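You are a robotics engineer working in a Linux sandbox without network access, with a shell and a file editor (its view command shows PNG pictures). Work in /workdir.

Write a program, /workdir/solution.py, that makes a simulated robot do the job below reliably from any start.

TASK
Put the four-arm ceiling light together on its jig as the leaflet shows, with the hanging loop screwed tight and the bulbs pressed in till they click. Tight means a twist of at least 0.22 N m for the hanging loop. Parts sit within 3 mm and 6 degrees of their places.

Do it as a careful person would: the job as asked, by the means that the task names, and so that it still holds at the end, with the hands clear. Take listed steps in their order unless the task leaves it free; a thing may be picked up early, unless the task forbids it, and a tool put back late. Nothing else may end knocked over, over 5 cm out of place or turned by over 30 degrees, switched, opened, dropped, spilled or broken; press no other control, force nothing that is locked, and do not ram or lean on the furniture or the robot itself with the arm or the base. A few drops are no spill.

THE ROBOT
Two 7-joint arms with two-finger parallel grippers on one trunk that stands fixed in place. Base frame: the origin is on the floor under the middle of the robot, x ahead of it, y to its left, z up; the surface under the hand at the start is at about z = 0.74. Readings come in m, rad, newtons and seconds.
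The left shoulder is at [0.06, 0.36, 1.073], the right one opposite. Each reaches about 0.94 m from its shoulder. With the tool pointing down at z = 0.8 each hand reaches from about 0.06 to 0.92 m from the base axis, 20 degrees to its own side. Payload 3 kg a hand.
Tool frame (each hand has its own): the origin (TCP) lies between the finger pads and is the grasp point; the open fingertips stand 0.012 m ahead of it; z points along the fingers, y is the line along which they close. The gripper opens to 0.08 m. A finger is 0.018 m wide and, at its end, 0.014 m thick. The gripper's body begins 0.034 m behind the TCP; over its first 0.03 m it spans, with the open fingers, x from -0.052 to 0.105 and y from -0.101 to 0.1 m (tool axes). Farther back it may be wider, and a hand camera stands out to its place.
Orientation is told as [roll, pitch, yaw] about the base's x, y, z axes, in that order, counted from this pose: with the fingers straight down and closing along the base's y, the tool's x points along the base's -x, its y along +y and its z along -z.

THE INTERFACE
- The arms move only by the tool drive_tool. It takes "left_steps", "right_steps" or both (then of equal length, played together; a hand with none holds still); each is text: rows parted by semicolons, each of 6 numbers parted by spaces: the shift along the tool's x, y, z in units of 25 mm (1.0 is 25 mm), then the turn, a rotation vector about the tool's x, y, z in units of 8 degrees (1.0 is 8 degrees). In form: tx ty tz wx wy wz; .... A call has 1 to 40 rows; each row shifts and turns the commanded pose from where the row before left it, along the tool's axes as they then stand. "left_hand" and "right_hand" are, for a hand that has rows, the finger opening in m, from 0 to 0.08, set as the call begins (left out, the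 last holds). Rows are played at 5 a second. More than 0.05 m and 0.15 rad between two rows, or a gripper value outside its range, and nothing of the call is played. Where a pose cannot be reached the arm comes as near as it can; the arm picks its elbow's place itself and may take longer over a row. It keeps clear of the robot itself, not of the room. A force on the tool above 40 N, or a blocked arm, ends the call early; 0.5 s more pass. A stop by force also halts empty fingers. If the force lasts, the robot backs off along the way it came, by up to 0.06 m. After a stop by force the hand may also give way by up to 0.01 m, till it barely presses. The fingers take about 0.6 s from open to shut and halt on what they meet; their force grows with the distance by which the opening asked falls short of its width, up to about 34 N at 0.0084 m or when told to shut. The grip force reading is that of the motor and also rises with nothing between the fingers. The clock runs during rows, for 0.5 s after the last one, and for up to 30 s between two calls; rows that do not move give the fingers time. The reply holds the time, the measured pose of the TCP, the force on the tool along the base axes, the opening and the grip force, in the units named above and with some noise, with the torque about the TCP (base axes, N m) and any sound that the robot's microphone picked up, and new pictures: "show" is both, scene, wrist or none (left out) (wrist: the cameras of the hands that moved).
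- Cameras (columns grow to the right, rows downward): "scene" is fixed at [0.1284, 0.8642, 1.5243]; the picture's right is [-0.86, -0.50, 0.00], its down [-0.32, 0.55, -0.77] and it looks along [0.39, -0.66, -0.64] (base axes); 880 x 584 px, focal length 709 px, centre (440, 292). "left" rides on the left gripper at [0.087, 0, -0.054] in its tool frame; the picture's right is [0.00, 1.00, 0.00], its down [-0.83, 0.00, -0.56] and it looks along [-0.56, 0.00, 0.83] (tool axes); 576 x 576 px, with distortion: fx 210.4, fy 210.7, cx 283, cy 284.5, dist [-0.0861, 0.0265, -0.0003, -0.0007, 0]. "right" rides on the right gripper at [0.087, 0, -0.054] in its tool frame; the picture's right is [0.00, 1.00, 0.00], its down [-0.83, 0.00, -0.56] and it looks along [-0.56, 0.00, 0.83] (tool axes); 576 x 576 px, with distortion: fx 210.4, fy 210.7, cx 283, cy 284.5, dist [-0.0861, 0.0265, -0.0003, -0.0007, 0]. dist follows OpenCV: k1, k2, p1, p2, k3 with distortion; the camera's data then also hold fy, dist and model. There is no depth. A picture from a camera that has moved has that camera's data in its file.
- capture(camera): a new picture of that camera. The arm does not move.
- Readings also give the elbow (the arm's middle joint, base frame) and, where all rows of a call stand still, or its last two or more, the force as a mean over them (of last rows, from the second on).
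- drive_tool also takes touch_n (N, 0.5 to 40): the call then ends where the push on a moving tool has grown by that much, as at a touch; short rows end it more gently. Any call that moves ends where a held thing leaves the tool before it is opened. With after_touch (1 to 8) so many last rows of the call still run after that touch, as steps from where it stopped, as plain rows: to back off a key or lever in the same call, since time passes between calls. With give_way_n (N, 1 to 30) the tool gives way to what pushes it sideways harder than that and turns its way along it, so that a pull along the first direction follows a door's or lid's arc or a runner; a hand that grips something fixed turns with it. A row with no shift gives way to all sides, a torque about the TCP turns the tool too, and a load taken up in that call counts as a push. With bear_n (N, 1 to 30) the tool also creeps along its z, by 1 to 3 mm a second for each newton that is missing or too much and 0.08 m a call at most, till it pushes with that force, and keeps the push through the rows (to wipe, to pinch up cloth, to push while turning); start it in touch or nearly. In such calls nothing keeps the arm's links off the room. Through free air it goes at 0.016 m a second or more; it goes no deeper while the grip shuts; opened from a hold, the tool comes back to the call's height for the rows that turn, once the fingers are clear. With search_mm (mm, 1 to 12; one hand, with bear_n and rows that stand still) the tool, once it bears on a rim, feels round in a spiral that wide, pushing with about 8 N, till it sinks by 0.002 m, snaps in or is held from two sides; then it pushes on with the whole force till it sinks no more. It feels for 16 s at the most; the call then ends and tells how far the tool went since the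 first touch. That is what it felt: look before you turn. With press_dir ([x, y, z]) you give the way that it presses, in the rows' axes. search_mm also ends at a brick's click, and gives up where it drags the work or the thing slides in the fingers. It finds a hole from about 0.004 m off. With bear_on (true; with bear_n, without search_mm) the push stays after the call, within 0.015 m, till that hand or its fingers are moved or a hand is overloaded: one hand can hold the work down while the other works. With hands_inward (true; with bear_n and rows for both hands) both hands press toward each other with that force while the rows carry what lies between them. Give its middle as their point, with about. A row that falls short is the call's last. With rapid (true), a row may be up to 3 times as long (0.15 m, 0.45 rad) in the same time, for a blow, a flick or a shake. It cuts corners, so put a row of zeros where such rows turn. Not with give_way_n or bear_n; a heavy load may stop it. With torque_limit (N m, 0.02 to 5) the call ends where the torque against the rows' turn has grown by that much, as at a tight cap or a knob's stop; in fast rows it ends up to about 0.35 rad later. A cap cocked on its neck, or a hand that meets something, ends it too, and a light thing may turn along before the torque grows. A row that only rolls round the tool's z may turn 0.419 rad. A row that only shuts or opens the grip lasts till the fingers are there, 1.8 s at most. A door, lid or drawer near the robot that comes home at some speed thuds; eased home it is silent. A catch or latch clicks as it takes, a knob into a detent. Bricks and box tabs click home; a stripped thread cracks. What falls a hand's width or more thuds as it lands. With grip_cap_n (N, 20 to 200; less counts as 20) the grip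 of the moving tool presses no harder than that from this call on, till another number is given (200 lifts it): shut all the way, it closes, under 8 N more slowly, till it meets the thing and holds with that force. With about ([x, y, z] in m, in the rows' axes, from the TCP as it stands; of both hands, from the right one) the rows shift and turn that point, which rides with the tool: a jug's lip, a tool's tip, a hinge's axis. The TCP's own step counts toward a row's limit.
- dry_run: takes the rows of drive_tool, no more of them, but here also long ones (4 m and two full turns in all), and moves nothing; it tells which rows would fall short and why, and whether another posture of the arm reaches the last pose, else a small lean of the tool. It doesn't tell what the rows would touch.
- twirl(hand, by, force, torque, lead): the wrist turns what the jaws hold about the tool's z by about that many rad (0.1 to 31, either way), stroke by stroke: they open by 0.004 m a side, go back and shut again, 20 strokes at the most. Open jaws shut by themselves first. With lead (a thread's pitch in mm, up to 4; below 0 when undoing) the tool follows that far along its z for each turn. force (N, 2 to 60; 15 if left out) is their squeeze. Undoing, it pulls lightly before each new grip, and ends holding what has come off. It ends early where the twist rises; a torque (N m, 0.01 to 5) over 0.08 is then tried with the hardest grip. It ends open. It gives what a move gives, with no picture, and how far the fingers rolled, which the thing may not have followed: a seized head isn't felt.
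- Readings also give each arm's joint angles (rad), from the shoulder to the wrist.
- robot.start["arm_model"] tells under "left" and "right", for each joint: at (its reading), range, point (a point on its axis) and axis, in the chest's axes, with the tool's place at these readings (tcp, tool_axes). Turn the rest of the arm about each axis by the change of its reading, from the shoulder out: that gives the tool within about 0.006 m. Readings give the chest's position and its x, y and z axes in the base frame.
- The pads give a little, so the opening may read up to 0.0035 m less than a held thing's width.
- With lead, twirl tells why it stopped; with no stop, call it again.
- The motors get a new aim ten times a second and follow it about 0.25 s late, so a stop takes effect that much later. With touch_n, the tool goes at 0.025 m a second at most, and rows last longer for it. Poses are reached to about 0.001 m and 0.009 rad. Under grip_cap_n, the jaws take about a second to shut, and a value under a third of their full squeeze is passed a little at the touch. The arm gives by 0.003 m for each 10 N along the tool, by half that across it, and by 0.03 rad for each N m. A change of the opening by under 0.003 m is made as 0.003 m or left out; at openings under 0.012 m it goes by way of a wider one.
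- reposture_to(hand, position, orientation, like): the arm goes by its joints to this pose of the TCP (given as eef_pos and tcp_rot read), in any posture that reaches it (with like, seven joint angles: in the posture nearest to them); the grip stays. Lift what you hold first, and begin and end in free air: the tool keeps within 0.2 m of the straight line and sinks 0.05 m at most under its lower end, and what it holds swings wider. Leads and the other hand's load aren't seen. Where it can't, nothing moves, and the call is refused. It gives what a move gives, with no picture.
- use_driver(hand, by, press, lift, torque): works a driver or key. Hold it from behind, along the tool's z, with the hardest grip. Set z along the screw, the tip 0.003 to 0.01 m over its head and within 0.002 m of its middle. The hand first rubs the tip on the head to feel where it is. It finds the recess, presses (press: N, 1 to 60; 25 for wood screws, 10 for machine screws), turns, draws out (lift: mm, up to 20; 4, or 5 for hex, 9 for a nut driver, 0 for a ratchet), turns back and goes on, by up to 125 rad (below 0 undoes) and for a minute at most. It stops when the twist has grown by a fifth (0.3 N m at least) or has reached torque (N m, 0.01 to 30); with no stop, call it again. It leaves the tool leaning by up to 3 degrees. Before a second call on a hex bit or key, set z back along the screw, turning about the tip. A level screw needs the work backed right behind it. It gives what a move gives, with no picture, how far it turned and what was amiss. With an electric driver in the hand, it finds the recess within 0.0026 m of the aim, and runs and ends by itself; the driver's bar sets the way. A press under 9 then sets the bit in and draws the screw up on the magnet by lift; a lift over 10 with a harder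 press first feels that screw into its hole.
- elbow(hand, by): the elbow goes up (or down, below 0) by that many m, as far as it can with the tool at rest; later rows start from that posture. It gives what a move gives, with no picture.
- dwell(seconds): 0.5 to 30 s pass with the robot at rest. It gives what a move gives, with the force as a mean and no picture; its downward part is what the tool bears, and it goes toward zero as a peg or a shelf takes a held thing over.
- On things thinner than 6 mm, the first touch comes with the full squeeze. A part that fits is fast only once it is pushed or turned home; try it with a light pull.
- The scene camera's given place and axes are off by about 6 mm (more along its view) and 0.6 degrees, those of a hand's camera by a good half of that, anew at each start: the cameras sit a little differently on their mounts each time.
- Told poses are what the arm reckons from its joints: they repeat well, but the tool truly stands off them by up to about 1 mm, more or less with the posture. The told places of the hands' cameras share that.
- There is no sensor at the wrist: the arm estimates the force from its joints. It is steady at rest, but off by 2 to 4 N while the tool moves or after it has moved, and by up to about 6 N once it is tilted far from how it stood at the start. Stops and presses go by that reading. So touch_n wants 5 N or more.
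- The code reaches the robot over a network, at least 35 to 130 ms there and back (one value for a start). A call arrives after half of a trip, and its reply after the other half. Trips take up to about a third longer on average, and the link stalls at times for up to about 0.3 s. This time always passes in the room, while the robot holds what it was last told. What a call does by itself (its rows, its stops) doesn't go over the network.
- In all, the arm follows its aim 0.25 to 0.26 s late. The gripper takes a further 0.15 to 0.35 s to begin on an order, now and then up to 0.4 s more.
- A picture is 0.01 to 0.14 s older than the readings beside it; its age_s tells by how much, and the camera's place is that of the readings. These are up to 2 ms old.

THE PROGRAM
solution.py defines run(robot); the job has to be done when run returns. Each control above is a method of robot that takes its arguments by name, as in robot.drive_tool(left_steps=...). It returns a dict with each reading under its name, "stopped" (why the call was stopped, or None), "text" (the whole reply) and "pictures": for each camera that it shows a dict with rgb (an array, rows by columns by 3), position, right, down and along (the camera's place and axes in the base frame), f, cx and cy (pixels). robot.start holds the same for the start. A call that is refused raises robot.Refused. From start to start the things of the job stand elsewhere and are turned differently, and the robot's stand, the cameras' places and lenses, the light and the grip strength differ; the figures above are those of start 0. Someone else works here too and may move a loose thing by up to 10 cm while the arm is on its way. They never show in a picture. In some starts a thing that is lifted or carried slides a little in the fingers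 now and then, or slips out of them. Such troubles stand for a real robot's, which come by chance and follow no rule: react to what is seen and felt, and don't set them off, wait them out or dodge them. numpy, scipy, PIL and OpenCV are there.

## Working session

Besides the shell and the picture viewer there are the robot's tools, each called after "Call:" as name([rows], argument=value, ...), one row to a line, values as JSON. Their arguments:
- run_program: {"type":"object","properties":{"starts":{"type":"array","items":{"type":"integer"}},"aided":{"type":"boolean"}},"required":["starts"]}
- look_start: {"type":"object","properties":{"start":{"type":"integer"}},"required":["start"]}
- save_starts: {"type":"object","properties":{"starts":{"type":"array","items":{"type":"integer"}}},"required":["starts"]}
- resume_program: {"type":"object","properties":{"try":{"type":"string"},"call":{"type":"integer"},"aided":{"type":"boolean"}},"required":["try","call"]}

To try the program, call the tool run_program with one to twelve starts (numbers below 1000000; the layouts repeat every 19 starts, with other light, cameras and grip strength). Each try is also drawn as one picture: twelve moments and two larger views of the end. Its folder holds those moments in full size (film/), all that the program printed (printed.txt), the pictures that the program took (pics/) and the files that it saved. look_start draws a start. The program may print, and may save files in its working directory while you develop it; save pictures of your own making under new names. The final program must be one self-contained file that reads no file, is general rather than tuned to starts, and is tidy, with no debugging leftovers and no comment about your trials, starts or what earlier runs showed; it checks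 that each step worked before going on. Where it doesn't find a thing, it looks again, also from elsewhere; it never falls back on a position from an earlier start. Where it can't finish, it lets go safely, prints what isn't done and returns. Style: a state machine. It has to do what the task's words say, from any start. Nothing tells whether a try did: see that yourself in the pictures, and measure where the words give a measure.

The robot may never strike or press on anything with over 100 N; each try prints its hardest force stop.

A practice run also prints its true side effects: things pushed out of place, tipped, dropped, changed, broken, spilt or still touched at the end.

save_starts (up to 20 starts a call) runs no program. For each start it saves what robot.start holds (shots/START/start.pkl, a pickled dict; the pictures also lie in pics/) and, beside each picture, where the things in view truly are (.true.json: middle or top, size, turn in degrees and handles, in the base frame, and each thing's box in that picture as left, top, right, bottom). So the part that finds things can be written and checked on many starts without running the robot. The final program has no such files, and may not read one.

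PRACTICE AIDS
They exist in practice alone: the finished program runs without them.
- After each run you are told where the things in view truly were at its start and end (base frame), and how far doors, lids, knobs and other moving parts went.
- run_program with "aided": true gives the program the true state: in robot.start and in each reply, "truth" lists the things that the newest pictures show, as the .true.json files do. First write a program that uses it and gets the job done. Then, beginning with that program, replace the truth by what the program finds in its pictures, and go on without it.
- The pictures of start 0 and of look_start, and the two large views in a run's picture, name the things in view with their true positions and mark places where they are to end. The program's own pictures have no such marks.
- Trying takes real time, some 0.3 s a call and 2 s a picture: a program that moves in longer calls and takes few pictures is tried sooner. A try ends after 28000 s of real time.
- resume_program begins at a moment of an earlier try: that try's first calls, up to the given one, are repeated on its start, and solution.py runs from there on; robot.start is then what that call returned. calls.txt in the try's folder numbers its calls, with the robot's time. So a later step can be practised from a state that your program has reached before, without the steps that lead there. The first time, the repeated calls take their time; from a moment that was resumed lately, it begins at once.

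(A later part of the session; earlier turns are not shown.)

```bash
cd /workdir; cat src/g_hand.py src/h_space.py
```

```text
# ------------------------------------------------------------------- hands

class Chain:
    """The kinematics of one arm, for many postures at once."""

    def __init__(self, model, chest):
        self.rest, self.limits = np.array(model["at"]), np.array(model["range"])
        self.points, self.axes = np.array(model["point"]) + chest, unit(np.array(model["axis"]))
        self.mirror = -np.sign(self.axes[0, 2])
        self.tool = pose(model["tcp"] + chest, Rotation.from_matrix(np.transpose(model["tool_axes"])).as_matrix())

    def forward(self, angles):
        """Tool poses, and the points and axes of the joints."""
        frames = np.tile(np.eye(4), (len(angles), 1, 1))
        points, axes = [], []
        for point, axis, by in zip(self.points, self.axes, (angles - self.rest).T):
            points.append(frames[:, :3, :3] @ point + frames[:, :3, 3])
            axes.append(frames[:, :3, :3] @ axis)
            joint = np.tile(np.eye(4), (len(angles), 1, 1))
            joint[:, :3, :3] = Rotation.from_rotvec(by[:, None] * axis).as_matrix()
            joint[:, :3, 3] = point - joint[:, :3, :3] @ point
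            frames = frames @ joint
        return frames @ self.tool, np.stack(points, 1), np.stack(axes, 1)

    def solve(self, tools):
        """Postures with the elbow up for tool poses, and how far each stays from the joints' limits."""
        tools = np.reshape(tools, (-1, 4, 4))
        wrists = tools[:, :3, 3] - 0.2 * tools[:, :3, 2] - self.points[0]
        angles = np.tile([0.0, 0.4, 0.0, 2.0, 0.0, 0.9, 0.0], (len(tools), 1))
        angles[:, 0] = -self.mirror * np.arctan2(wrists[:, 1], wrists[:, 0])
        angles[:, 6] = angles[:, 0] + self.mirror * np.arctan2(-tools[:, 0, 1], tools[:, 1, 1])
        for _ in range(22):
            reached, points, axes = self.forward(angles)
            turning = Rotation.from_matrix(tools[:, :3, :3] @ reached[:, :3, :3].transpose(0, 2, 1)).as_rotvec()
            error = np.c_[tools[:, :3, 3] - reached[:, :3, 3], 0.3 * turning]
            slopes = np.concatenate([np.cross(axes, reached[:, None, :3, 3] - points), 0.3 * axes], 2)
            slopes[:, 2] = 0
            step = np.linalg.solve(slopes @ slopes.transpose(0, 2, 1) + 2e-4 * np.eye(7), slopes @ error[..., None])
            angles += np.clip(step[..., 0], -0.4, 0.4)
            angles[:, :6] = np.clip(angles[:, :6], *self.limits[:6].T)
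        middle = self.limits[6].mean()
        angles[:, 6] = middle + wrap(angles[:, 6] - middle)
        leeway = np.minimum(angles - self.limits[:, 0], self.limits[:, 1] - angles)
        leeway[:, [3, 5]] = np.minimum(leeway[:, [3, 5]], angles[:, [3, 5]] - [0.5, 0.1])    # straight elbow, wrist
        return angles, np.where(np.linalg.norm(error, axis=1) < MM, leeway.min(1), -1.0)


def between(start, end, share):
    swing = turn_vector(end[:3, :3] @ start[:3, :3].T)
    return pose(start[:3, 3] + share * (end[:3, 3] - start[:3, 3]), turn(share * swing) @ start[:3, :3])


def stepped(path, stride, swing):
    """The poses along a path, no farther apart than stride and swing."""
    poses = [path[0]]
    for start, end in zip(path, path[1:]):
        change = inverse(start) @ end
        count = max(np.linalg.norm(change[:3, 3]) / stride, np.linalg.norm(turn_vector(change[:3, :3])) / swing)
        count = max(1, math.ceil(count - 1e-6))
        poses += [between(start, end, (k + 1) / count) for k in range(count)]
    return poses


def nearest_on(poses, tool):
    """The pose of a path that lies nearest to the tool."""
    fine = stepped(poses, 0.2 * MM, 1.0)
    return min(fine, key=lambda each: np.linalg.norm((each - tool)[:3, 3]))


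def rows_of(poses):
    changes = [inverse(start) @ end for start, end in zip(poses, poses[1:])]
    rows = [np.r_[c[:3, 3] / (25 * MM), turn_vector(c[:3, :3]) / (8 * DEG)] for c in changes]
    return "; ".join(" ".join(f"{value:.5f}" for value in row) for row in rows)


class Hand:
    """One arm with its gripper and camera."""

    def __init__(self, robot, side):
        self.robot, self.side = robot, side
        self.chain = Chain(robot.start["arm_model"][side], np.array(robot.start["chest position"]))
        self.mount = np.eye(4)
        self.heard_click = False
        self.failures = []      # poses at which it tried in vain to take something
        self.outward = 1 if side == "left" else -1
        self.parking = self.mirrored(0.30, 0.60, 1.15)
        self.read(robot.start)
        self.aim = self.tool

    def mirrored(self, x, y, z, yaw=0, pitch=0):
        """A pose that is told for the left hand (in degrees), for this hand."""
        return pose([x, y * self.outward, z], tool_rotation(yaw * DEG * self.outward, pitch * DEG))

    @property
    def parked(self):
        return apart(self.tool[:3, 3], self.parking[:3, 3]) < 0.03

    def read(self, reply):
        def reading(name):
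            return np.array(reply[f"{self.side}_{name}"], float)

        roll, pitch, yaw = reading("tcp_rot")
        self.tool = pose(reading("eef_pos"), tool_rotation(yaw, pitch, roll))
        self.angles, self.width = reading("joint angles"), float(reading("width"))
        self.force = reading("mean force" if f"{self.side}_mean force" in reply else "wrist_force")
        self.torque = reading("torque")
        self.reply = reply
        self.heard_click = self.heard_click or "heard: snap" in reply["text"]
        self.stopped = reply["stopped"] or ("out of reach" if "hand out of reach" in reply["text"] else "")
        return reply

    def drive(self, path, stride=0.04, swing=0.13, opening=None, rest=0, **options):
        """Moves through the poses, then rests for some rows.  Tells whether it got to the end."""
        poses = stepped([self.aim, *path], stride, swing)
        poses += poses[-1:] * rest
        if opening is not None:
            options[f"{self.side}_hand"] = float(np.clip(opening, 0, 0.08))
        for first in range(0, len(poses) - 1, 40):
            self.read(self.robot.drive_tool(**{f"{self.side}_steps": rows_of(poses[first:first + 41])}, **options))
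            if self.stopped:
                self.aim = nearest_on(poses, self.tool) if "on the row's line" in self.stopped else self.tool
                return False
        self.aim = poses[-1]
        return True

    def rise(self, by, **options):
        return self.drive([shifted(self.aim, Z * by)], stride=0.012, **options)

    def lower(self, tool, touch=7):
        """Goes slowly to a pose, or till it touches something.  Tells how far above the pose it is."""
        self.drive([tool], stride=0.004, rest=1, touch_n=touch)
        return self.tool[2, 3] - tool[2, 3]

    def grip(self, opening):
        self.drive([], rest=1, opening=opening)

    def spin(self, angle, swing, **options):
        """Turns about the tool's own axis."""
        return self.drive([self.aim @ pose(rotation=turn(Z * angle * k / 3)) for k in (1, 2, 3)], swing=swing, **options)

    def straighten(self):
        """Takes up the usual posture, if the arm has left it.  The hand must be in free air."""
        (angles,), (leeway,) = self.chain.solve([self.tool])
        if leeway > 0 and np.abs(angles - self.angles).max() > 0.6:
            try:
                self.read(self.robot.reposture_to(hand=self.side, position=self.tool[:3, 3].tolist(), like=angles.tolist(),
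                                                  orientation=list(self.reply[f"{self.side}_tcp_rot"])))
            except self.robot.Refused:
                return
            self.aim = self.tool

    def settle(self):
        """Corrects the reckoned aim by where the tool has come to rest in free air."""
        self.aim = pose(self.tool[:3, 3], between(self.aim, self.tool, 0.4)[:3, :3])

    def look(self):
        self.drive([], rest=2, show="wrist")
        self.settle()
        return View(self.reply["pictures"][self.side], self.tool, self.width, self.mount)


# -------------------------------------------------------------- free space

CELL = 2 * MM
MAP_LOW, MAP_HIGH = np.array([0.28, -0.92]), np.array([1.12, 0.92])
MARGINS = np.array([0, 2, 4, 6, 10, 16, 24]) * MM
CARD_SLOPE = 2.4    # a leaflet leans back: its rise for each unit behind its foot


def disc(radius):
    return cv2.getStructuringElement(cv2.MORPH_ELLIPSE, (2 * radius + 1,) * 2)


def cells_of(points):
    """Indices into the flattened maps of the bench."""
    rows, columns = np.rint((MAP_HIGH - MAP_LOW) / CELL).astype(int)
    i = np.clip((points[..., 0] - MAP_LOW[0]) / CELL + 0.5, 0, rows - 1).astype(np.int32)
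    return i * columns + np.clip((points[..., 1] - MAP_LOW[1]) / CELL + 0.5, 0, columns - 1).astype(np.int32)


def map_clutter(views, known):
    """Two maps of the bench: the heights of the things of unknown shape, and where the bench is bare."""
    def layers(things, heights):
        depths = [view.free_depth(things) for view in views]
        return agreement(views, depths, MAP_LOW, MAP_HIGH - CELL, heights, 2 * CELL)

    def opened(mask):
        return cv2.morphologyEx(np.uint8(mask), cv2.MORPH_OPEN, np.ones((3, 3))) > 0

    _, in_view = next(layers([], [0.0]))
    ground, _ = next(layers(known, [4 * MM]))
    standing = opened((ground[..., 3] > 65) | (in_view < 0.1))
    bare = ~standing & (cv2.blur(ground[..., BLACK], (5, 5)) < 100)
    across = MAP_LOW[1] + np.arange(bare.shape[1]) * 2 * CELL
    bare &= (across < max(thing.middle[1] for thing in known)) & (across > min(thing.middle[1] for thing in known))
    top = np.zeros(standing.shape, np.float32)
    heights = np.array([4, 14, 24, 34, 46, 60, 80, 100, 120, 140, 165, 190, 220, 250, 280, 300]) * MM
    for (mean, weights), above in zip(layers(known, heights[:-1]), heights[1:]):
        foreign = np.where(weights < 0.1, 255, mean[..., 3])
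        standing = opened(standing & (foreign > 100))
        top[standing & (foreign > 170)] = above
    top = cv2.morphologyEx(top, cv2.MORPH_OPEN, np.ones((3, 3)))
    _, _, boxes, _ = cv2.connectedComponentsWithStats(np.uint8(opened(ground[..., 3] > 120))[:180])
    for column, row, wide, deep, _ in boxes[1:]:
        if wide * 2 * CELL > 0.25 and deep * 2 * CELL > 0.04 and row > 25:
            area = slice(row - 2, None), slice(column, column + wide)
            card = ground[area][..., 3] > 120
            foot = ndimage.grey_opening(np.pad(opened(card).argmax(0), 20, constant_values=len(card)), 21)[20:-20]
            behind = (np.arange(len(card))[:, None] - foot + 0.5) * 2 * CELL
            top[area] = np.clip(behind * CARD_SLOPE, 0, heights[-1])
    top[0] = 0
    top = cv2.dilate(top, np.ones((3, 3)))
    return [np.kron(coarse, np.ones((2, 2), coarse.dtype)) for coarse in (top, bare)]


def box_points(low, high, step):
    return Block(WOOD, low, high).surface(step * MM).astype(np.float32)


def ball_points(radius, count):
    height = np.linspace(-1, 1, count)
    angle = np.arange(count) * math.pi * (3 - math.sqrt(5))
    ring = np.sqrt(1 - height ** 2)
    return radius * np.c_[ring * np.cos(angle), ring * np.sin(angle), height]


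@functools.lru_cache
def finger_points(opening):
    """Points on the surface of both fingers, in the tool frame."""
    sections = finger_sections(opening)
    weights = [[(1 - a) * (1 - b), (1 - a) * b, a * b, a * (1 - b)]
               for a in np.linspace(0, 1, 6) for b in np.linspace(0, 1, 5)]
    rim = np.array([w for w in weights if min(w) == 0])
    shares = np.linspace(0, 1, 5)[1:, None, None, None, None]
    slices = (sections[:, :-1] * (1 - shares) + sections[:, 1:] * shares).reshape(-1, 4, 3)
    return np.vstack([*(weights @ sections[:, 0]), *(rim @ slices)]).astype(np.float32)


HAND_POINTS = np.vstack([
    box_points((-21, -102, -70), (21, 102, -34), 6),        # the gripper's body
    box_points((-24, -101, -160), (24, 101, -70), 10),
    box_points((-26, -50, -65), (26, 50, -36), 8),
    box_points((-32, -40, -105), (32, 40, -65), 10),
    box_points((-54, -18, -84), (-26, 18, -44), 7),         # its plug
    box_points((32, -8, -98), (76, 8, -70), 7),             # the camera's bracket
    box_points((76, -15, -85), (114, 15, -48), 7),          # the camera
    *[circle(48 * MM, -depth * MM, 12 * MM)[0].astype(np.float32) for depth in range(104, 200, 12)]])
LINK_POINTS = ball_points(48 * MM, 40).astype(np.float32)
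OTHER_ARM = np.array([(0.06, 0.36, 1.073), (0.30, 0.60, 1.25)])     # its shoulder and its parked hand


class Terrain:
    """A map of heights.  What is clear of it can also be lifted straight up."""

    def __init__(self, clutter, things):
        top = np.where(clutter > 0, BENCH + clutter, 0).astype(np.float32)
        for thing in things:
            points = apply(thing.place, thing.shape.points)
            np.maximum.at(top.reshape(-1), cells_of(points), points[:, 2])
        top = cv2.morphologyEx(top, cv2.MORPH_CLOSE, np.ones((3, 3)))
        self.top = top
        self.grown = [cv2.dilate(top, disc(round(margin / CELL))).ravel() + np.float32(margin) for margin in MARGINS]

    def room(self, points):
        """The margin that each set of points keeps from everything on the bench; below 0 if none."""
        cells, heights = cells_of(points), points[..., 2]
        room, going = np.full(len(points), -1.0), np.arange(len(points))
        for margin, top in zip(MARGINS, self.grown):
            going = going[(heights[going] > top[cells[going]]).all(1)]
            room[going] = margin
        return room


def carried(tools, points):
    """Points of the tool frame at many poses of the tool."""
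    tools = tools.astype(np.float32)
    return points.astype(np.float32) @ tools[:, :3, :3].transpose(0, 2, 1) + tools[:, None, :3, 3]


def tightness(room):
    return np.where(room < 0, np.inf, (6 * MM / (room + 2 * MM)) ** 2)


def crowding(tools, terrain, near=None, seats=None):
    """How little room the hand has at each pose.

    near: the fingers and their load, in the tool frame.
    seats: for each pose, the spot on the light round which the parts are made to pass the hand."""
    cost = np.where(tools[:, 2, 2] < -math.cos(66 * DEG), 0.0, np.inf)
    for which in np.array_split(np.arange(len(tools)), len(tools) // 200 + 1):
        if near is not None:
            cost[which] += tightness(terrain.room(carried(tools[which], near)))
        which = which[cost[which] < np.inf]
        body = carried(tools[which], HAND_POINTS)
        if seats is not None:
            body[np.linalg.norm(body[..., :2] - seats[which, None, :2].astype(np.float32), axis=-1) < 36 * MM, 2] = 9
        cost[which] += np.where(body[..., 2].min(1) > BENCH + 4 * MM, 2 * tightness(terrain.room(body)), np.inf)
    return cost


def strain(chain, tools, terrain, costs):
    """Adds to the costs of poses how near the joints come to their limits, and rules out those where a link is in the way."""
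    going, total = np.flatnonzero(costs < np.inf), np.full(len(tools), np.inf)
    if len(going):
        angles, leeway = chain.solve(tools[going])
        _, joints, _ = chain.forward(angles)
        flange, wrist, elbow = tools[going, :3, 3] - 0.2 * tools[going, :3, 2], joints[:, 5], joints[:, 3]
        middles = np.stack([flange, *[wrist + (elbow - wrist) * k / 5 for k in range(4)]], 1)
        links = (middles[:, :, None].astype(np.float32) + LINK_POINTS).reshape(len(going), -1, 3)
        clear = (leeway > 0.06) & (terrain.room(links) == MARGINS[-1]) & (links[..., 2].min(1) > BENCH + 0.03)
        for point in OTHER_ARM * [1, -np.sign(chain.points[0, 1]), 1]:
            clear &= np.linalg.norm(middles - point, axis=-1).min(1) > 0.29
        total[going[clear]] = costs[going[clear]] + (0.15 / leeway[clear]) ** 2
    return total


def route(chain, start, end, terrain, near):
    """Poses that lead up from start, across as low as is safe, and down to end; or None."""
    floor = max(min(start[2, 3], end[2, 3]), BENCH + 0.07)
    heights = np.arange(floor, max(floor + 0.01, BENCH + 0.43), 0.035)
    ends = [pose(np.r_[tool[:2, 3], max(height, tool[2, 3])], tool[:3, :3]) for tool in (start, end) for height in heights]
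    angles, leeway = (each.reshape(2, len(heights), -1) for each in chain.solve(ends))
    best, best_cost = None, np.inf
    for k, height in enumerate(heights):
        tops = [max(np.flatnonzero(np.cumprod(leeway[side, :k + 1, 0] > 0.06)), default=0) for side in (0, 1)]
        first, last = angles[0, tops[0]], angles[1, tops[1]]
        middle = chain.forward((first + last)[None] / 2)[0][0]
        middle[2, 3] = max(middle[2, 3], height)
        for pull in (0, 0.15):
            via, via_leeway = chain.solve([shifted(middle, -pull * level(heading(middle[:3, 3] - chain.points[0])))])
            if via_leeway[0] < 0.06:
                continue
            postures = np.vstack([np.linspace(a, b, math.ceil(np.abs(b - a) @ JOINT_STEPS) + 2)
                                  for a, b in ((first, via[0]), (via[0], last))])
            path = chain.forward(postures)[0]
            cost = strain(chain, path, terrain, crowding(path, terrain, near)).max() + 1.5 * (height - floor) + 2 * pull
            if carried(path, near)[..., 2].min() > BENCH + 0.015 and cost < best_cost:
                best, best_cost = [ends[tops[0]], *path[1:-1], ends[len(heights) + tops[1]], end], cost
        if best_cost < 1.5 * (height - floor) + 0.45:
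            break
    return best


JOINT_STEPS = np.array([22, 18, 0, 14, 7, 7, 7])    # poses on a route for each rad of a joint
```

```bash
cd /workdir; cat src/i_plan.py src/j_bench.py
```

```text
# ---------------------------------------------------------------- planning

class Grip:
    """A way to hold a part, in millimetres and degrees.

    along, out, aside: where the tool stands: along the part's axis, along its x, and along the line of closing.
    skew: by how much the fingers are turned from closing square across a lying part.
    tips: how far they stay over the bench at least.
    flat: whether they must close square to the plane of a standing part.
    fits: whether the part can be put on the light like this, or only be moved."""

    def __init__(self, along, width, pitch, gap, cost, fits, out=0, aside=0, skew=0, tips=2, flat=False):
        self.point, self.width, self.aside, self.tips = np.array([out, 0, along]) * MM, width * MM, aside * MM, tips * MM
        self.pitch, self.skew, self.cost, self.fits, self.flat = pitch * DEG, skew * DEG, cost, fits, flat
        self.opening = min(self.width + 2 * gap * MM, 0.08)

    def tool(self, place, yaw):
        rotation = tool_rotation(yaw, self.pitch)
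        if stands(place):
            rotation = turn(turn_onto(Z, place[:3, 2])) @ rotation
        point = apply(place, self.point) + rotation[:, 1] * self.aside
        lowest = BENCH + self.tips - (finger_sections(self.opening)[:, 0] @ rotation[2]).min()
        return pose(np.r_[point[:2], max(point[2], lowest)], rotation)

    def tools(self, place):
        if stands(place) and not self.flat:
            return [self.tool(place, yaw) for yaw in YAWS]
        yaw = heading(place[:3, 0 if stands(place) else 2]) + self.skew
        return [self.tool(place, yaw), self.tool(place, yaw + math.pi)]


LEANS = (0, -20, 20, -35, 35, 45)
SLIGHT = (0, -12, 12)
YAWS = np.arange(24) * 15 * DEG


def grips(along, width, cost=0.0, pitches=LEANS, fitting=(), **how):
    """Grips at several pitches, with wide and narrow gaps between the open fingers and the part."""
    upright = fitting[0] if fitting else 0
    return [Grip(along, width, pitch, gap, cost + extra + 0.4 * ((pitch - upright * (pitch in fitting)) / 35) ** 2,
                 pitch in fitting, **how)
            for pitch in pitches for gap, extra in ((7, 0), (3.5, 0.8), (2, 2.5))]


def mirrored(along, width, cost, pitches=LEANS, aside=0, skew=0, square=0, tips=2):
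    return [grip for sign in (-1, 1)
            for grip in grips(along, width, cost, pitches, aside=sign * aside, skew=square + sign * skew, tips=tips)]


STANDING_GRIPS = {
    ARM: (grips(66, 16.9, fitting=LEANS)
          + [grip for out in (-45, -75) for grip in grips(19, 9, 3, out=out, flat=True)]),      # by the bar
    COLUMN: grips(79, 24, fitting=LEANS),
    LOOP: grips(40, 6, fitting=LEANS, flat=True),
    DISH: (grips(17, 57.4, fitting=LEANS)
           + grips(0, 57.4, 1.5, tips=10)                   # over a leg of the jig
           + mirrored(0, 4.5, 3, SLIGHT, aside=26.5, tips=10)),     # by the wall
    TUBE: grips(34, 23.5, fitting=LEANS) + grips(47, 23.5, 1.5, (0, -20, 20))}
LYING_GRIPS = {
    ARM: (grips(62, 16.9, fitting=(45,)) + mirrored(62, 24, 2, skew=25)
          + [grip for out in (-35, -55, -75) for grip in grips(18.7, 11, 2, out=out, skew=90, tips=1)]),
    COLUMN: grips(42, 33.6, fitting=(45,)),
    DISH: grips(10, 57.4, fitting=(45,)),
    TUBE: grips(30, 23.5, fitting=(45,)) + grips(20.6, 41.2, 1.5, skew=90),
    LOOP: (grips(8, 20.9, fitting=(45,)) + mirrored(6, 25, 1.5, skew=25)
           + grips(4, 20.9, 3, tips=10) + mirrored(4, 25, 4, skew=25, tips=10)
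           + grips(31.7, 32.2, 2, SLIGHT, tips=1) + mirrored(31.7, 32.2, 2, SLIGHT, skew=35, tips=1)    # by the ring
           + grips(24, 47.8, 3, skew=90, tips=1)),          # end to end
    BULB: (grips(29, 24.8, fitting=(45, 35)) + mirrored(28, 31, 1.5, skew=25) + grips(27, 24.8, 3, tips=10)
           + grips(3, 9.4, 2)                               # by the cap
           + grips(29.2, 58.5, 2.5, skew=90) + mirrored(29.2, 58.5, 4, skew=10, square=90)
           + mirrored(29.2, 73, 5, aside=7, square=90) + mirrored(29.2, 73, 5, aside=7, skew=10, square=90)
           + mirrored(29.2, 73, 5, aside=7, skew=-10, square=90))}


def stands(place):
    return place[2, 2] > 0.7


def grips_for(shape, place):
    return (STANDING_GRIPS if stands(place) else LYING_GRIPS).get(shape, [])


class Move:
    """A plan to take a thing with a hand and to put it at a goal: on a seat of the light, or aside."""

    def __init__(self, cost=np.inf, thing=None, hand=None, grip=None, tool=None, goal=None, seat=None):
        self.cost, self.thing, self.hand, self.grip, self.tool = cost, thing, hand, grip, tool
        self.goal, self.seat = goal, seat

    @property
    def hold(self):
        """The pose of the thing in the tool frame."""
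        return inverse(self.tool) @ self.thing.place


def cheapest(moves):
    return min([Move(), *moves], key=lambda move: move.cost)


def takes(hands, thing, terrain, fitting=False, enough=0.0):
    """The ways in which the hands can take a thing, the best first.

    Grips that cost more in themselves than one already found, by over enough, are left out."""
    choice, moves = [grip for grip in grips_for(thing.shape, thing.place) if grip.fits or not fitting], []
    for tier in sorted({int(grip.cost) for grip in choice}):
        if cheapest(moves).cost + enough < tier:
            break
        batch = [(grip, np.array(grip.tools(thing.place))) for grip in choice if int(grip.cost) == tier]
        used = [grip for grip, tools in batch for _ in tools]
        costs = np.concatenate([grip.cost + crowding(tools, terrain, finger_points(grip.opening)) for grip, tools in batch])
        tools = np.vstack([tools for _, tools in batch])
        for hand in hands:
            totals = strain(hand.chain, tools, terrain, costs + 0.25 * hand.parked)
            for failed in hand.failures:
                totals += 3 * (np.abs(tools - failed) < [0.3, 0.3, 0.3, 0.015]).all((1, 2))
            moves += [Move(cost, thing, hand, grip, tool) for cost, grip, tool in zip(totals, used, tools) if cost < np.inf]
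    return sorted(moves, key=lambda move: move.cost)


def distinct(moves, count):
    """The first moves that differ in their hand or in how the thing sits in it, apart from a round thing's turn."""
    chosen = []
    for move in moves:
        axes = slice(0 if move.thing.shape is ARM else 2, 3)
        if len(chosen) < count and all(other.hand is not move.hand or np.abs(other.hold - move.hold)[:3, axes].max() > 0.1
                                       for other in chosen):
            chosen.append(move)
    return chosen


def best_seating(hand, shape, holds, seats, terrain):
    """Of all holds (with their costs), seats and turns on them the least awkward: its cost, hold, goal and seat."""
    spins = [pose(rotation=turn(Z * yaw)) for yaw in ([0] if shape is ARM else YAWS)]
    ways = [(k, seat.place @ spin, seat) for k in range(len(holds)) for seat in seats for spin in spins]
    tools = np.array([goal @ inverse(holds[k][1]) for k, goal, _ in ways])
    costs = crowding(tools, terrain, seats=np.array([goal[:3, 3] for _, goal, _ in ways]))
    costs = strain(hand.chain, tools, terrain, costs + [holds[k][0] for k, _, _ in ways])
    return costs.min(), *ways[costs.argmin()]


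def plan_fitting(hands, thing, seats, terrain):
    """The best move that takes a thing straight to one of the seats."""
    best, options = Move(), takes(hands, thing, terrain, True, 2)
    if thing.shape is ARM:
        for move in options:
            move.cost += 2.5 * (move.hold[0, 0] > 0.55)     # its bar would be hidden behind the fingers
    options = distinct(sorted(options, key=lambda move: move.cost), 80 if thing.shape is ARM else 8)
    for hand in hands:
        own = [move for move in options if move.hand is hand and move.cost < best.cost]
        if own:
            cost, k, goal, seat = best_seating(hand, thing.shape, [(m.cost, m.hold) for m in own], seats, terrain)
            best = cheapest([best, Move(cost, thing, hand, own[k].grip, own[k].tool, goal, seat)])
    return best


def open_spots(terrain, bare, radius, middle):
    """Spots of the bare bench with room for a thing of this radius, the roomiest and nearest first."""
    room = cv2.distanceTransform(np.uint8(np.pad(bare & (terrain.top == 0), 1)), cv2.DIST_L2, 5)[1:-1, 1:-1] * CELL
    spots = MAP_LOW + np.argwhere(np.ones_like(room[::10, ::10])) * 10 * CELL
    room = room[::10, ::10].ravel() - radius
    worth = np.where(room > 0.025, np.minimum(room, 0.07) - 0.06 * np.linalg.norm(spots - middle[:2], axis=1), -np.inf)
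    chosen = []
    while len(chosen) < 16 and worth.max() > -np.inf:
        chosen.append(spots[worth.argmax()])
        worth[np.linalg.norm(spots - chosen[-1], axis=1) < 0.085] = -np.inf
    return chosen


def plan_aside(hands, thing, seats, terrain, later_terrain, bare):
    """The best move that sets a thing down where it can be taken later and fitted to one of the seats."""
    options, best = distinct(takes(hands, thing, terrain, enough=2), 16), Move()
    spots = open_spots(later_terrain, bare, thing.shape.radius, thing.middle) if options else []
    for rest in [rest for rest in RESTS if rest.shape is thing.shape and rest.slack <= 1 and spots]:
        places = np.array([rest.at(spot, yaw) for spot in spots for yaw in YAWS[::2]])
        if stands(thing.place) and not stands(places[0]):
            continue
        later = np.min([cost_from(hand, thing.shape, places, seats, later_terrain) for hand in hands], 0)
        later = later + np.linalg.norm(places[:, :2, 3] - thing.middle[:2], axis=1)
        for take in options:
            if take.cost + later.min() + 0.3 < best.cost:
                tools = places @ inverse(take.hold)
                costs = take.cost + later + crowding(tools, terrain, finger_points(take.grip.opening))
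                costs = strain(take.hand.chain, tools, terrain, costs)
                best = cheapest([best, Move(costs.min(), thing, take.hand, take.grip, take.tool, places[costs.argmin()])])
    return best


def cost_from(hand, shape, places, seats, terrain):
    """What it would cost a hand to fit a part from each of the places (twelve headings at each spot)."""
    grip = min(grips_for(shape, places[0]), key=lambda grip: (not grip.fits, grip.cost))
    tools = np.array([grip.tool(place, heading(place[:3, 0 if stands(place) else 2])) for place in places])
    costs = strain(hand.chain, tools, terrain, crowding(tools, terrain, finger_points(grip.opening)))
    if stands(places[0]):
        costs = np.repeat(costs.reshape(-1, 12).min(1), 12)
    if not grip.fits:
        return costs + 5
    spins = [pose(rotation=turn(Z * yaw)) for yaw in (YAWS if shape is ARM else [0])]
    holds = [(0, inverse(tools[0]) @ places[0] @ spin) for spin in spins]
    return costs + min(best_seating(hand, shape, holds, seats, terrain)[0], 4)


def viewpoints(hands, spot, terrain, count):
    """The hand that can best look at a spot of the bench from several sides, with its poses."""
    tools = np.array([pose(np.r_[spot[:2], BENCH + height] - back * level(yaw), tool_rotation(yaw))
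                      for back, height in ((0.04, 0.16), (0.05, 0.23), (0.17, 0.19), (0.28, 0.24)) for yaw in YAWS])
    eyes = tools[:, :3, 3] + 0.087 * tools[:, :3, 0]
    near = crowding(tools, terrain, finger_points(0.08)) + 6 * np.linalg.norm(eyes - np.r_[spot[:2], BENCH], axis=1)
    choices = []
    for hand in hands:
        costs, chosen, total = strain(hand.chain, tools, terrain, near), [], 0
        for _ in range(count):
            best = costs.argmin()
            chosen, total = chosen + [tools[best]] * int(costs[best] < np.inf), total + min(costs[best], 20)
            costs = costs + 3 * np.exp(-(np.linalg.norm(eyes - eyes[best], axis=1) / 0.12) ** 2)
        order = np.argsort(hand.chain.solve(chosen)[0][:, 6]) if chosen else []
        choices.append((total + 1.5 * hand.parked, hand, [chosen[k] for k in order]))
    return min(choices, key=lambda choice: choice[0])[1:]


def plan_pushing(hands, point, terrain):
    """The hand that can best press straight down on a point with the tip of one shut finger, and its pose."""
    tools = np.array([pose(point + Z * 12 * MM + level(yaw + math.pi / 2) * 7 * MM, tool_rotation(yaw)) for yaw in YAWS])
    costs = np.array([strain(hand.chain, tools, terrain, crowding(tools, terrain) + hand.parked) for hand in hands])
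    which, best = np.unravel_index(costs.argmin(), costs.shape)
    return hands[which], tools[best]


def plan_screwing(hands, ring, terrain):
    """The hand that can best turn the loop in half turns, and the yaw at which its strokes end."""
    tools = np.array([pose(ring, tool_rotation(yaw)) for yaw in YAWS])
    choices = []
    for hand in hands:
        costs = strain(hand.chain, tools, terrain, crowding(tools, terrain))
        for k, yaw in enumerate(YAWS):
            choices.append((np.roll(costs, 3 - k)[:17].max(), hand, yaw))
    return min(choices, key=lambda choice: choice[0])[1:]


# --------------------------------------------------------------- the bench

NAMES = {ARM: "arm", COLUMN: "column", LOOP: "hanging loop", DISH: "dish", TUBE: "candle tube", BULB: "bulb"}
ORDER = list(NAMES)
WANTED = {JIG: 1, RACK: 1, SLEEVE: 1, ARM: 4, COLUMN: 1, LOOP: 1, DISH: 4, TUBE: 4, BULB: 4}
EASY = 3.0      # a move of this cost is made without looking for a better way
SHOWN = 0.33    # the share of its outline by which a thing is seen to be where it was
HARD = 6.0      # over this cost, neighbours are moved to make room


class Seat:
    """The place of one part on the light.  It rests on the part of another seat, or on the jig."""

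    def __init__(self, jig, shape, offset, under=None):
        self.jig, self.shape, self.offset, self.under = jig, shape, offset, under
        self.part = None
        self.fast = False   # whether its bulb has clicked, or its loop is tight

    @property
    def place(self):
        return self.jig.place @ self.offset

    def turned_like(self, place, other):
        """A place of this seat with the heading of another pose, where the seat leaves that free."""
        return place if self.shape is ARM else pose(place[:3, 3], turn(Z * heading(other[:3, 0])))


class Bench:
    """All that is known of the bench: fixtures, loose parts and the light so far."""

    def __init__(self, things, clutter=None, bare=None):
        self.things, self.clutter, self.bare = things, clutter, bare
        self.open_to_the_end = []
        self.jig = next(thing for thing in things if thing.shape is JIG)
        arms = [Seat(self.jig, ARM, pose(level(a) * SOCKET_RADIUS + Z * POST_TOP, turn(Z * a))) for a in QUARTERS]
        column = Seat(self.jig, COLUMN, pose(Z * HUB_TOP))
        self.loop_seat = Seat(self.jig, LOOP, pose(Z * (HUB_TOP + COLUMN_TOP + THREAD)), column)
        self.seats = [*arms, column, self.loop_seat]
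        for shape, height in ((DISH, CUP_TOP), (TUBE, DISH_FLOOR), (BULB, BULB_FOOT)):
            self.seats += [Seat(self.jig, shape, arm.offset @ pose(Z * height), arm) for arm in arms]

    def loose(self, *shapes):
        fitted = [seat.part for seat in self.seats]
        return [thing for thing in self.things if thing.shape in (shapes or ORDER) and thing not in fitted]

    def open_seats(self, *shapes):
        return [seat for seat in self.seats if seat.part is None and seat.shape in (shapes or ORDER)]

    def unclicked(self):
        return [seat for seat in self.seats if seat.shape is BULB and seat.part and not seat.fast]

    def missing(self):
        counts = {shape: count - sum(thing.shape is shape for thing in self.things) for shape, count in WANTED.items()}
        return {shape: count for shape, count in counts.items() if count > 0}

    def missing_parts(self):
        return [shape for shape in self.missing() if shape in ORDER]

    def forget(self, thing):
        self.things.remove(thing)
        for seat in self.seats:
            seat.part = None if seat.part is thing else seat.part

    def support(self, thing, views, ways):
        """Fits a thing to the views, which moves it only if they show it.  None if it is out of their sight."""
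        others = around([other for other in self.things if other is not thing], thing.middle)
        in_sight = Outline(thing.shape, thing.place, views, others).levers
        if len(in_sight) < 25:
            return None
        place, support = measure(thing.shape, thing.place, views, ways, others)
        if support > SHOWN:
            thing.place = place
        return support

    def recheck(self, views, things):
        """Forgets those of the things that are no longer where the views should show them, and returns them."""
        gone = []
        for thing in things:
            near = best_views(views, thing.middle, 3)
            support = self.support(thing, near, thing.rest.ways(thing.place, 2 * MM))
            if support is not None and support < SHOWN:
                gone.append(thing)
        for thing in gone:
            self.forget(thing)
        return gone

    def sits(self, thing, seat, place, views):
        """Whether the views show a part at its place on a seat.  If so, the seat is taken."""
        ways = shifts(X * 0.6 * MM, Y * 0.6 * MM, Z * 2 * MM) + turns(place[:3, 3], X * DEG, Y * DEG)
        ways += turns(place[:3, 3], Z * (8 if thing.shape is LOOP else 0.5) * DEG)
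        thing.rest, thing.place = UPRIGHT[thing.shape], place
        support = self.support(thing, views, ways)
        if support is None or support < SHOWN or np.linalg.norm((thing.place - place)[:3, 3]) > 3 * MM:
            return False
        seat.part = thing
        return True

    def update(self, views, low, high):
        """Brings what is known between two corners of the bench up to date."""
        def within(point):
            return np.all((low < point[:2]) & (point[:2] < high))

        self.recheck(views, [thing for thing in self.loose(*ORDER, RACK, SLEEVE) if within(thing.middle)])
        found = find(views, self.missing(), low, high, self.things)
        self.things += found
        for shape in self.missing_parts():
            while shape in self.missing() and (thing := find_tumbled(views, shape, low, high, self.things)):
                self.things.append(thing)
                found.append(thing)
        for thing in found:
            self.adopt(thing, views)

    def adopt(self, thing, views):
        """Takes a newly found thing off the map of clutter, and gives it the seat that it sits on, if any."""
        if self.clutter is not None:
            footprint = np.zeros(self.clutter.shape, np.uint8)
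            footprint.reshape(-1)[cells_of(apply(thing.place, thing.shape.points))] = 1
            self.clutter = np.where(cv2.dilate(footprint, disc(6)) > 0, 0, self.clutter)
        for seat in self.open_seats(thing.shape):
            rest, place = thing.rest, thing.place
            if stands(place) and np.linalg.norm((place - seat.place)[:3, 3]) < 0.012:
                if not self.sits(thing, seat, seat.turned_like(seat.place, place), best_views(views, thing.middle, 3)):
                    thing.rest, thing.place = rest, place

    def terrain(self, *without):
        return Terrain(self.clutter, [thing for thing in self.things if thing not in without])

    def terrain_in_turn(self, thing, *without):
        """The terrain round a part once the light has grown up to its step."""
        steps = ORDER[:ORDER.index(thing.shape) + (WANTED[thing.shape] > 1)]
        grown = self.open_seats(*steps) if steps else []
        return Terrain(self.clutter, [t for t in self.things if t is not thing and t not in without] + grown)

    def aside(self, hands, thing):
        return plan_aside(hands, thing, self.open_seats(thing.shape), self.terrain(thing),
                          self.terrain_in_turn(thing), self.bare)

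    def freeing_move(self, hands, thing, cost):
        """A move that sets aside a neighbour which makes a part hard or impossible to take, or None."""
        near = sorted((other for other in self.loose() if other is not thing and other.set_aside < 2),
                      key=lambda other: np.linalg.norm(other.middle - thing.middle))
        near = [other for other in near if np.linalg.norm(other.middle - thing.middle) < 0.19]
        for gone in [[other] for other in near] + [near] * (len(near) > 1):
            freed = cheapest(takes(hands, thing, self.terrain(thing, *gone))).cost
            if freed + EASY < cost:
                move = cheapest(self.aside(hands, other) for other in gone)
                if freed + move.cost + 1 < cost:
                    return move
        return None

    def aside_or_freeing(self, hands, thing):
        move = self.aside(hands, thing)
        return (self.freeing_move(hands, thing, move.cost) if move.cost > HARD else None) or move

    def clearing_move(self, hands):
        """A move that takes a part out of the way before the light shuts it in, or None."""
        for thing in self.loose():
            if apart(thing.middle, self.jig.middle) > 0.3 or thing in self.open_to_the_end:
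                continue
            gone = self.loose(*ORDER[:ORDER.index(thing.shape)]) if thing.shape is not ARM else []
            later = cheapest(takes(hands, thing, self.terrain_in_turn(thing, *gone))).cost
            if later > EASY:
                move = self.aside_or_freeing(hands, thing)
                if move.cost < later:
                    return move
            self.open_to_the_end.append(thing)
        return None

    def fitting_move(self, hands):
        """The best move for the step that the light has come to: it fits a part or helps to."""
        shape = self.open_seats()[0].shape
        seats, parts = self.open_seats(shape), self.loose(shape)
        direct = Move()
        for thing in parts:
            direct = cheapest([direct, plan_fitting(hands, thing, seats, self.terrain(thing))])
            if direct.cost < EASY / 2:
                break
        if direct.cost < EASY:
            return direct
        relay = cheapest(self.aside_or_freeing(hands, thing) for thing in parts if thing.set_aside < 3)
        return direct if direct.cost < relay.cost + 2 else relay
```

```bash
cd /workdir; cat dev/ed.py dev/rl.py dev/hooks.py dev/lg.sh dev/u3.py; python dev/sum.py 026_start11 -v | tail -30; tail -20 runs/026_start11/printed.txt
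```

```text
def sub(f,a,b,n=1):
    s=open('/workdir/src/'+f).read();assert s.count(a)>=1,(f,a);assert n==0 or s.count(a)==n,(f,a,s.count(a));open('/workdir/src/'+f,'w').write(s.replace(a,b))
def between_(f,a,b,new):
    s=open('/workdir/src/'+f).read();i=s.index(a);j=s.index(b,i) if b else len(s);open('/workdir/src/'+f,'w').write(s[:i]+new+s[j:])
exec(open('/workdir/dev/env.py').read())
def looks(run):
    out={};d=glob.glob(f'/workdir/runs/{run}')[0];f=open(d+'/looks.pkl','rb')
    while True:
        try:r=pickle.load(f)
        except EOFError:break
        r['dir']=d;out[r['call']]=r
    pics=[p for p in sorted(glob.glob(d+'/pics/*.png'),key=lambda p:int(os.path.basename(p).split('_')[0])) if 'scene' not in p]
    pos=np.array([json.load(open(p[:-3]+'json'))['position'] for p in pics]);k=0
    for r in out.values():
        while k<len(pics) and np.abs(pos[k]-r['pic']['position']).max()>1e-6:k+=1
        r['file']=pics[k] if k<len(pics) else None;k+=1
    return out
def view_of(r):
    return View(dict(r['pic'],rgb=np.array(Image.open(r['file']).convert('RGB'))),r['tool'],r['opening'],r['mount'])
def crop(v,point,half=0.05,size=430):
    d=np.linalg.norm(point-v.eye);uv=v.project(np.array([point]))[0];h=half*v.focal[0]/d
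    z=size/2/h;M=np.array([[z,0,size/2-uv[0]*z],[0,z,size/2-uv[1]*z]])
    return Image.fromarray(cv2.warpAffine(v.rgb,M,(size,size),flags=cv2.INTER_CUBIC)).rotate(180)
def devmod():
    g=globals()
    exec(compile(open('/workdir/src/z_run.py').read(),'z_run','exec'),g)
    src=open('/workdir/dev/hooks.py').read()
    exec(src[:src.index('class Spy')].replace("open('log.txt','a')","sys.stdout"),g)
def ck(run,call):
    fs=glob.glob(f'/workdir/runs/{run}/ck/*.ck');f=max((f for f in fs if int(os.path.basename(f).split('_')[0])<=call),key=lambda f:int(os.path.basename(f).split('_')[0]))
    return load(open(f,'rb').read(),None)
devmod()
# ---- dev hooks: logging and checkpoints (not part of the final program)
import pickle,os,time,io,traceback,resource
np.set_printoptions(precision=1,suppress=True,linewidth=220)
DEV=dict(call=0,t=0.0,truth=[],job=None,f=None,t0=time.time(),looks={})
SHAPES=dict(JIG=JIG,RACK=RACK,SLEEVE=SLEEVE,ARM=ARM,COLUMN=COLUMN,LOOP=LOOP,DISH=DISH,TUBE=TUBE,BULB=BULB)
SN={v:k for k,v in SHAPES.items()}
def log(*a):
    if DEV['f'] is None:DEV['f']=open('log.txt','a')
    print(f"[{DEV['call']:4d} {DEV['t']:6.0f}]",*a,file=DEV['f'],flush=True)
def statics():
    S={('shape',k):v for k,v in SHAPES.items()}
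    S.update({('rest',i):r for i,r in enumerate(RESTS)});S.update({('up',SN[k]):r for k,r in UPRIGHT.items()})
    S.update({('tum',SN[k]):r for k,r in TUMBLED.items()})
    S.update({('state',s.name):s for s in State})
    return S
def dump(obj,robot):
    ids={id(v):k for k,v in statics().items()};ids[id(robot)]=('robot',0)
    class P(pickle.Pickler):
        def persistent_id(s,o):
            if isinstance(o,type) and globals().get(o.__name__) is o:return ('class',o.__name__)
            if isinstance(o,dict) and 'pictures' in o:return ('reply',0)
            return ids.get(id(o))
    b=io.BytesIO();P(b,2).dump(obj);return __import__('zlib').compress(b.getvalue(),1)
def load(data,robot):
    S=statics();S['robot',0]=robot;S['reply',0]=robot.start if robot else {}
    class U(pickle.Unpickler):
        def persistent_load(s,k):return globals()[k[1]] if k[0]=='class' else S[tuple(k)]
    return U(io.BytesIO(__import__('zlib').decompress(data))).load()
class Spy:
    def __init__(s,robot):s._r=robot;s.start=robot.start;s.Refused=robot.Refused
    def __getattr__(s,name):
        def call(**k):
            try:r=getattr(s._r,name)(**k)
            except s.Refused as e:
                log('REFUSED',name,e);raise
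            DEV['call']+=1;DEV['t']=r['time']
            if r.get('pictures'):DEV['truth']=r.get('truth',[])
            extra=[l for l in r['text'].split('\n') if l and not l.startswith(('stops so','left_','right_','time','chest','left joints','right joints','picture'))]
            side=k.get('hand') or ('left' if 'left_steps' in k else 'right')
            opts={a:(np.round(b,4).tolist() if not isinstance(b,str) else b) for a,b in k.items() if not a.endswith('_steps')}
            n=len(k.get(side+'_steps','').split(';'))
            with open('moves.txt','a') as f:
                print(f"[{DEV['call']:4d} {DEV['t']:6.1f}]",name[:5],side[0],n,opts,'->',np.array(r[side+'_eef_pos'])*1e3,np.degrees(r[side+'_tcp_rot']),'F',np.array(r.get(side+'_mean force',r[side+'_wrist_force'])),'T',r[side+'_torque'],'w',round(r[side+'_width']*1e3,1),'q',r[side+'_joint angles'],extra or '',file=f)
            if extra and not any('as much as was asked' in e for e in extra):log('   !',[e[:150] for e in extra])
            return r
        return call
def true_centre(shape,place):
    return apply(place,{ARM:np.array([-.04375,0,.0375]),BULB:Z*.028,COLUMN:Z*.0425,DISH:Z*.007,TUBE:Z*.0205}.get(shape,shape.middle))
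def vs_truth(shape,place):
    key={ARM:'arm',BULB:'bulb',COLUMN:'column',DISH:'dish',TUBE:'tube',LOOP:'loop'}.get(shape)
    c=true_centre(shape,place);T=[t for t in DEV['truth'] if key and key in t['name']]
    if not T:return ''
    t=min(T,key=lambda t:np.linalg.norm(t['centre']-c))
    s=f"ERR {(c-t['centre'])*1e3} tilt {math.degrees(angle_between(place[:3,2],Z)):.1f}/{t['tilt']}"
    if shape is ARM:s+=f" dyaw {math.degrees(wrap(heading(place[:3,0])-t['yaw']*DEG)):.1f}"
    return s
def wrapm(cls,name,after):
    f=getattr(cls,name)
    def g(s,*a,**k):
        r=f(s,*a,**k);after(s,r,*a,**k);return r
    setattr(cls,name,g)
def _look(h,v):
    R=v.told[:3,:3]
    with open('looks.pkl','ab') as f:
        pickle.dump(dict(call=DEV['call'],side=h.side,pic=dict(position=v.told[:3,3],right=R[:,0],down=R[:,1],along=R[:,2],f=v.focal[0],fy=v.focal[1],cx=v.centre[0],cy=v.centre[1],dist=v.lens),tool=v.tool,opening=v.opening,mount=h.mount,truth=DEV['truth']),f)
wrapm(Hand,'look',_look)
_settle=Hand.settle
def settle(h):
    e=(h.tool-h.aim)[:3,3]*1e3;r=np.degrees(turn_vector(h.tool[:3,:3]@h.aim[:3,:3].T))
    log('    settle',e,r)
    _settle(h)
Hand.settle=settle
wrapm(Job,'tighten',lambda j,r:log('  NOTE tight',j.bench.loop_seat.fast,'idle',j.idle_twist))
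wrapm(Bench,'support',lambda b,r,t,*a,**k:log('    support',SN[t.shape],t.middle*1e3,None if r is None else round(r,2),vs_truth(t.shape,t.place)))
_measure=measure
def measure(shape,place,views,ways,*a,**k):
    r=_measure(shape,place,views,ways,*a,**k);DEV['last']=(r[1],(r[0]-place)[:3,3]*1e3,np.degrees(turn_vector(r[0][:3,:3]@place[:3,:3].T)))
    return r
def last():return 'sup %.2f moved %s %s'%DEV['last']
wrapm(Job,'measure_hold',lambda j,r,v,*a:log('    hold',r,last(),vs_truth(j.move.thing.shape,v.tool@j.hold)))
wrapm(Job,'measure_seat',lambda j,r,seat,*a:log('    seat',last(),None if r is None else r[:3,3]*1e3))
wrapm(Hand,'lower',lambda h,r,tool,*a,**k:log('    lower gap %.1f'%(r*1e3),'xy',(h.tool-tool)[:2,3]*1e3,'F',h.force,'stop' if h.stopped else ''))
wrapm(Hand,'grip',lambda h,r,o:o==0 and log('    grip w %.1f'%(h.width*1e3)))
wrapm(Job,'follow_route',lambda j,r,h,end,*a,**k:r or log('    ROUTE FAILED',h.side,end[:3,3]*1e3,h.stopped))
def describe(m):
    if m.thing is None:return 'no move'
    g=m.grip
    return f"{m.hand.side} {SN[m.thing.shape]} {m.thing.middle*1e3} cost {m.cost:.1f} along {g.point[2]*1e3:.0f} aside {g.aside*1e3:.0f} skew {g.skew/DEG:.0f} pitch {g.pitch/DEG:.0f} open {g.opening*1e3:.0f} yaw {yaw_of(m.tool)/DEG:.0f} -> {'SEAT' if m.seat else 'ASIDE'} {m.goal[:3,3]*1e3}"
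def dev_step(job,state,robot):
    DEV['job']=job
    os.makedirs('ck',exist_ok=True)
    if DEV['call']!=DEV.get('ckcall'):
        DEV['ckcall']=DEV['call'];open(f"ck/{DEV['call']}_{DEV['t']:.1f}.ck",'wb').write(dump((job,state,DEV['call']),robot))
    c=time.process_time();log(state.name)
    return c
def _wrap_state(name):
    f=getattr(Job,name)
    def g(job):
        c=dev_step(job,State[name.upper()],DEV['robot'])
        try:r=f(job)
        except Exception:
            log(traceback.format_exc());raise
        if name=='inspect':log('  INSPECTED')
        if name=='choose' and r is State.APPROACH:log('  MOVE',describe(job.move),'cpu %.1f'%(time.process_time()-c))
        if name in('survey','search') and job.bench:log('  missing',{SN[k]:v for k,v in job.bench.missing().items()},'cal',len(job.calibrated),'cpu %.1f'%(time.process_time()-c))
        if name in('survey',) and job.bench:
            for t in job.bench.things:log('     ',SN[t.shape],t.middle*1e3,'%.2f'%t.score,'tilt %.0f'%math.degrees(angle_between(t.place[:3,2],Z)))
        return r
    setattr(Job,name,g)
for _s in State:
    if _s is not State.DONE:_wrap_state(_s.name.lower())
FAULT=eval(open('/workdir/dev/faults.txt').read())
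_drive=Hand.drive
def drive(h,path,stride=0.04,swing=0.13,**k):
    job=DEV['job']
    if FAULT and job.hold is not None and h is job.move.hand and stride==0.025 and DEV.get('rolled') is not job.move:
        DEV['rolled']=job.move;rng=DEV.setdefault('rng',np.random.default_rng(int(abs(job.bench.jig.place[:2,3].sum())*1e6)+FAULT.get('seed',0)))
        name=SN[job.move.thing.shape];n=DEV.setdefault('drops',collections.Counter())
        poses=stepped([h.aim,*path],stride,swing)
        if rng.random()<FAULT.get(name,0) and n[name]<2 and len(poses)>8:
            n[name]+=1;m=rng.integers(2,min(len(poses)-4,16 if rng.random()<.75 else 999))
            if not _drive(h,poses[1:m],stride=0.026,swing=0.135):return False
            _drive(h,poses[m:m+3],stride=0.026,swing=0.135,opening=h.width+0.02)
            _drive(h,[],rest=2);_drive(h,[],rest=3,opening=0)
            log('PRINT injected drop',name,h.tool[:3,3]*1e3)
            h.stopped='the held thing left the tool';return False
    return _drive(h,path,stride,swing,**k)
Hand.drive=drive
_push=Job.push_for_click
def push(j,hand,seat):
    if FAULT.get('nopress') and j.hold is not None and j.counts[State.PRESS]%2:
        seat.fast=hand.heard_click;log('PRINT injected no press',seat.fast);return
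    _push(j,hand,seat);log('    click',seat.fast,hand.force)
Job.push_for_click=push
_ft=find_tumbled
def find_tumbled(views,shape,*a):
    c=time.process_time();t=_ft(views,shape,*a);log('NOTE tumbled',SN[shape],len(views),t and (t.middle*1e3,round(t.score,2),vs_truth(shape,t.place)),'cpu %.0f'%(time.process_time()-c));return t
_find=find
def find(views,wanted,low,high,known=()):
    r=_find(views,wanted,low,high,known)
    for t in r if known else []:log('NOTE found',SN[t.shape],t.middle*1e3,round(t.score,2),vs_truth(t.shape,t.place))
    return r
_print=print
def print(*a,**k):
    if 'file' not in k:log('PRINT',*a)
    _print(*a,**k)
def run(robot):
    cv2.setNumThreads(1);robot=DEV['robot']=Spy(robot);DEV['t']=robot.start['time']
    if robot.start['time']>0:
        import glob
        folder=open('/workdir/dev/resume.txt').read().split()[0]
        f,=glob.glob(f"/workdir/runs/{folder}*/ck/*_{robot.start['time']:.1f}.ck")
        job,state,DEV['call']=load(open(f,'rb').read(),robot)
        robot.start['arm_model']=pickle.load(open('/workdir/shots/0/start.pkl','rb'))['arm_model']
        for k,v in Job(robot).__dict__.items():job.__dict__.setdefault(k,v)
        job.run(state)
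    else:Job(robot).run()
    log('END real %.0f cpu %.0f mem %d'%(time.time()-DEV['t0'],time.process_time(),resource.getrusage(0).ru_maxrss/1024))
# usage: lg.sh RUN FROM TO  (log)   |  lg.sh RUN FROM TO m (moves)
if [ -z "$4" ]; then awk -v a=$2 -v b=$3 '{c=substr($0,2,4)+0} c>=a&&c<=b' /workdir/runs/$1/log.txt | sed -e 's/  */ /g' | cut -c1-165
else awk -v a=$2 -v b=$3 '{c=substr($0,2,4)+0} c>=a&&c<=b' /workdir/runs/$1/moves.txt | sed -e 's/ q \[[^]]*\]//; s/  */ /g; s/; the commanded.*//; s/stopped in row/STOP/; s/the force on the tool changed by as much as was asked/touch/; s/drive //' | cut -c1-200; fi
exec(open('/workdir/dev/rl.py').read())
for run,c in (('025_start7',149),):
    job,state,c=ck(run,c);print(state,c)
    for h in job.hands:h.failures=[]
    b=job.bench
    for k in range(3):
        t0=time.time();m=b.fitting_move(job.hands)
        if not m.thing:print('none');break
        g=m.grip;print(m.hand.side,SN[m.thing.shape],m.thing.middle*1e3,m.thing.place[2,:3],'cost %.1f'%m.cost,g.pitch/DEG,g.point*1e3,bool(m.seat),m.goal[:3,3]*1e3,m.goal[2,:3],time.time()-t0)
        if m.seat:break
        m.thing.place=m.goal;m.thing.set_aside+=1
== 026_start11 0 moves 0 aside 0 snaps 
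     42 surve Traceback (most recent call last):
         File "solution.py", line 2276, in g
           try:r=f(job)
                 ~^^^^^
         File "solution.py", line 1837, in survey
           seen[hand] += self.views_from(hand, [hand.mirrored(*spot) for spot in poses])
                         ~~~~~~~~~~~~~~~^^^^^^^^^^^^^^^^^^^^^^^^^^^^^^^^^^^^^^^^^^^^^^^^
         File "solution.py", line 1803, in views_from
           return [hand.look() for tool in tools if self.travel(hand, tool, 0.08)]
                                                    ~~~~~~~~~~~^^^^^^^^^^^^^^^^^^
         File "solution.py", line 1800, in travel
           return self.follow_route(hand, end, opening)
                  ~~~~~~~~~~~~~~~~~^^^^^^^^^^^^^^^^^^^^
         File "solution.py", line 2236, in g
           r=f(s,*a,**k);after(s,r,*a,**k);return r
         File "solution.py", line 1787, in follow_route
           path = route(hand.chain, hand.aim, end, self.terrain(), near)
                                                   ~~~~~~~~~~~~^^
         File "solution.py", line 1780, in terrain
           return self.bench.terrain(*[self.move.thing] * (self.hold is not None))
                                       ^^^^^^^^^^^^^^^
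       AttributeError: 'NoneType' object has no attribute 'thing'
    try:r=f(job)
          ~^^^^^
  File "solution.py", line 1837, in survey
    seen[hand] += self.views_from(hand, [hand.mirrored(*spot) for spot in poses])
                  ~~~~~~~~~~~~~~~^^^^^^^^^^^^^^^^^^^^^^^^^^^^^^^^^^^^^^^^^^^^^^^^
  File "solution.py", line 1803, in views_from
    return [hand.look() for tool in tools if self.travel(hand, tool, 0.08)]
                                             ~~~~~~~~~~~^^^^^^^^^^^^^^^^^^
  File "solution.py", line 1800, in travel
    return self.follow_route(hand, end, opening)
           ~~~~~~~~~~~~~~~~~^^^^^^^^^^^^^^^^^^^^
  File "solution.py", line 2236, in g
    r=f(s,*a,**k);after(s,r,*a,**k);return r
  File "solution.py", line 1787, in follow_route
    path = route(hand.chain, hand.aim, end, self.terrain(), near)
                                            ~~~~~~~~~~~~^^
  File "solution.py", line 1780, in terrain
    return self.bench.terrain(*[self.move.thing] * (self.hold is not None))
                                ^^^^^^^^^^^^^^^
AttributeError: 'NoneType' object has no attribute 'thing'
```

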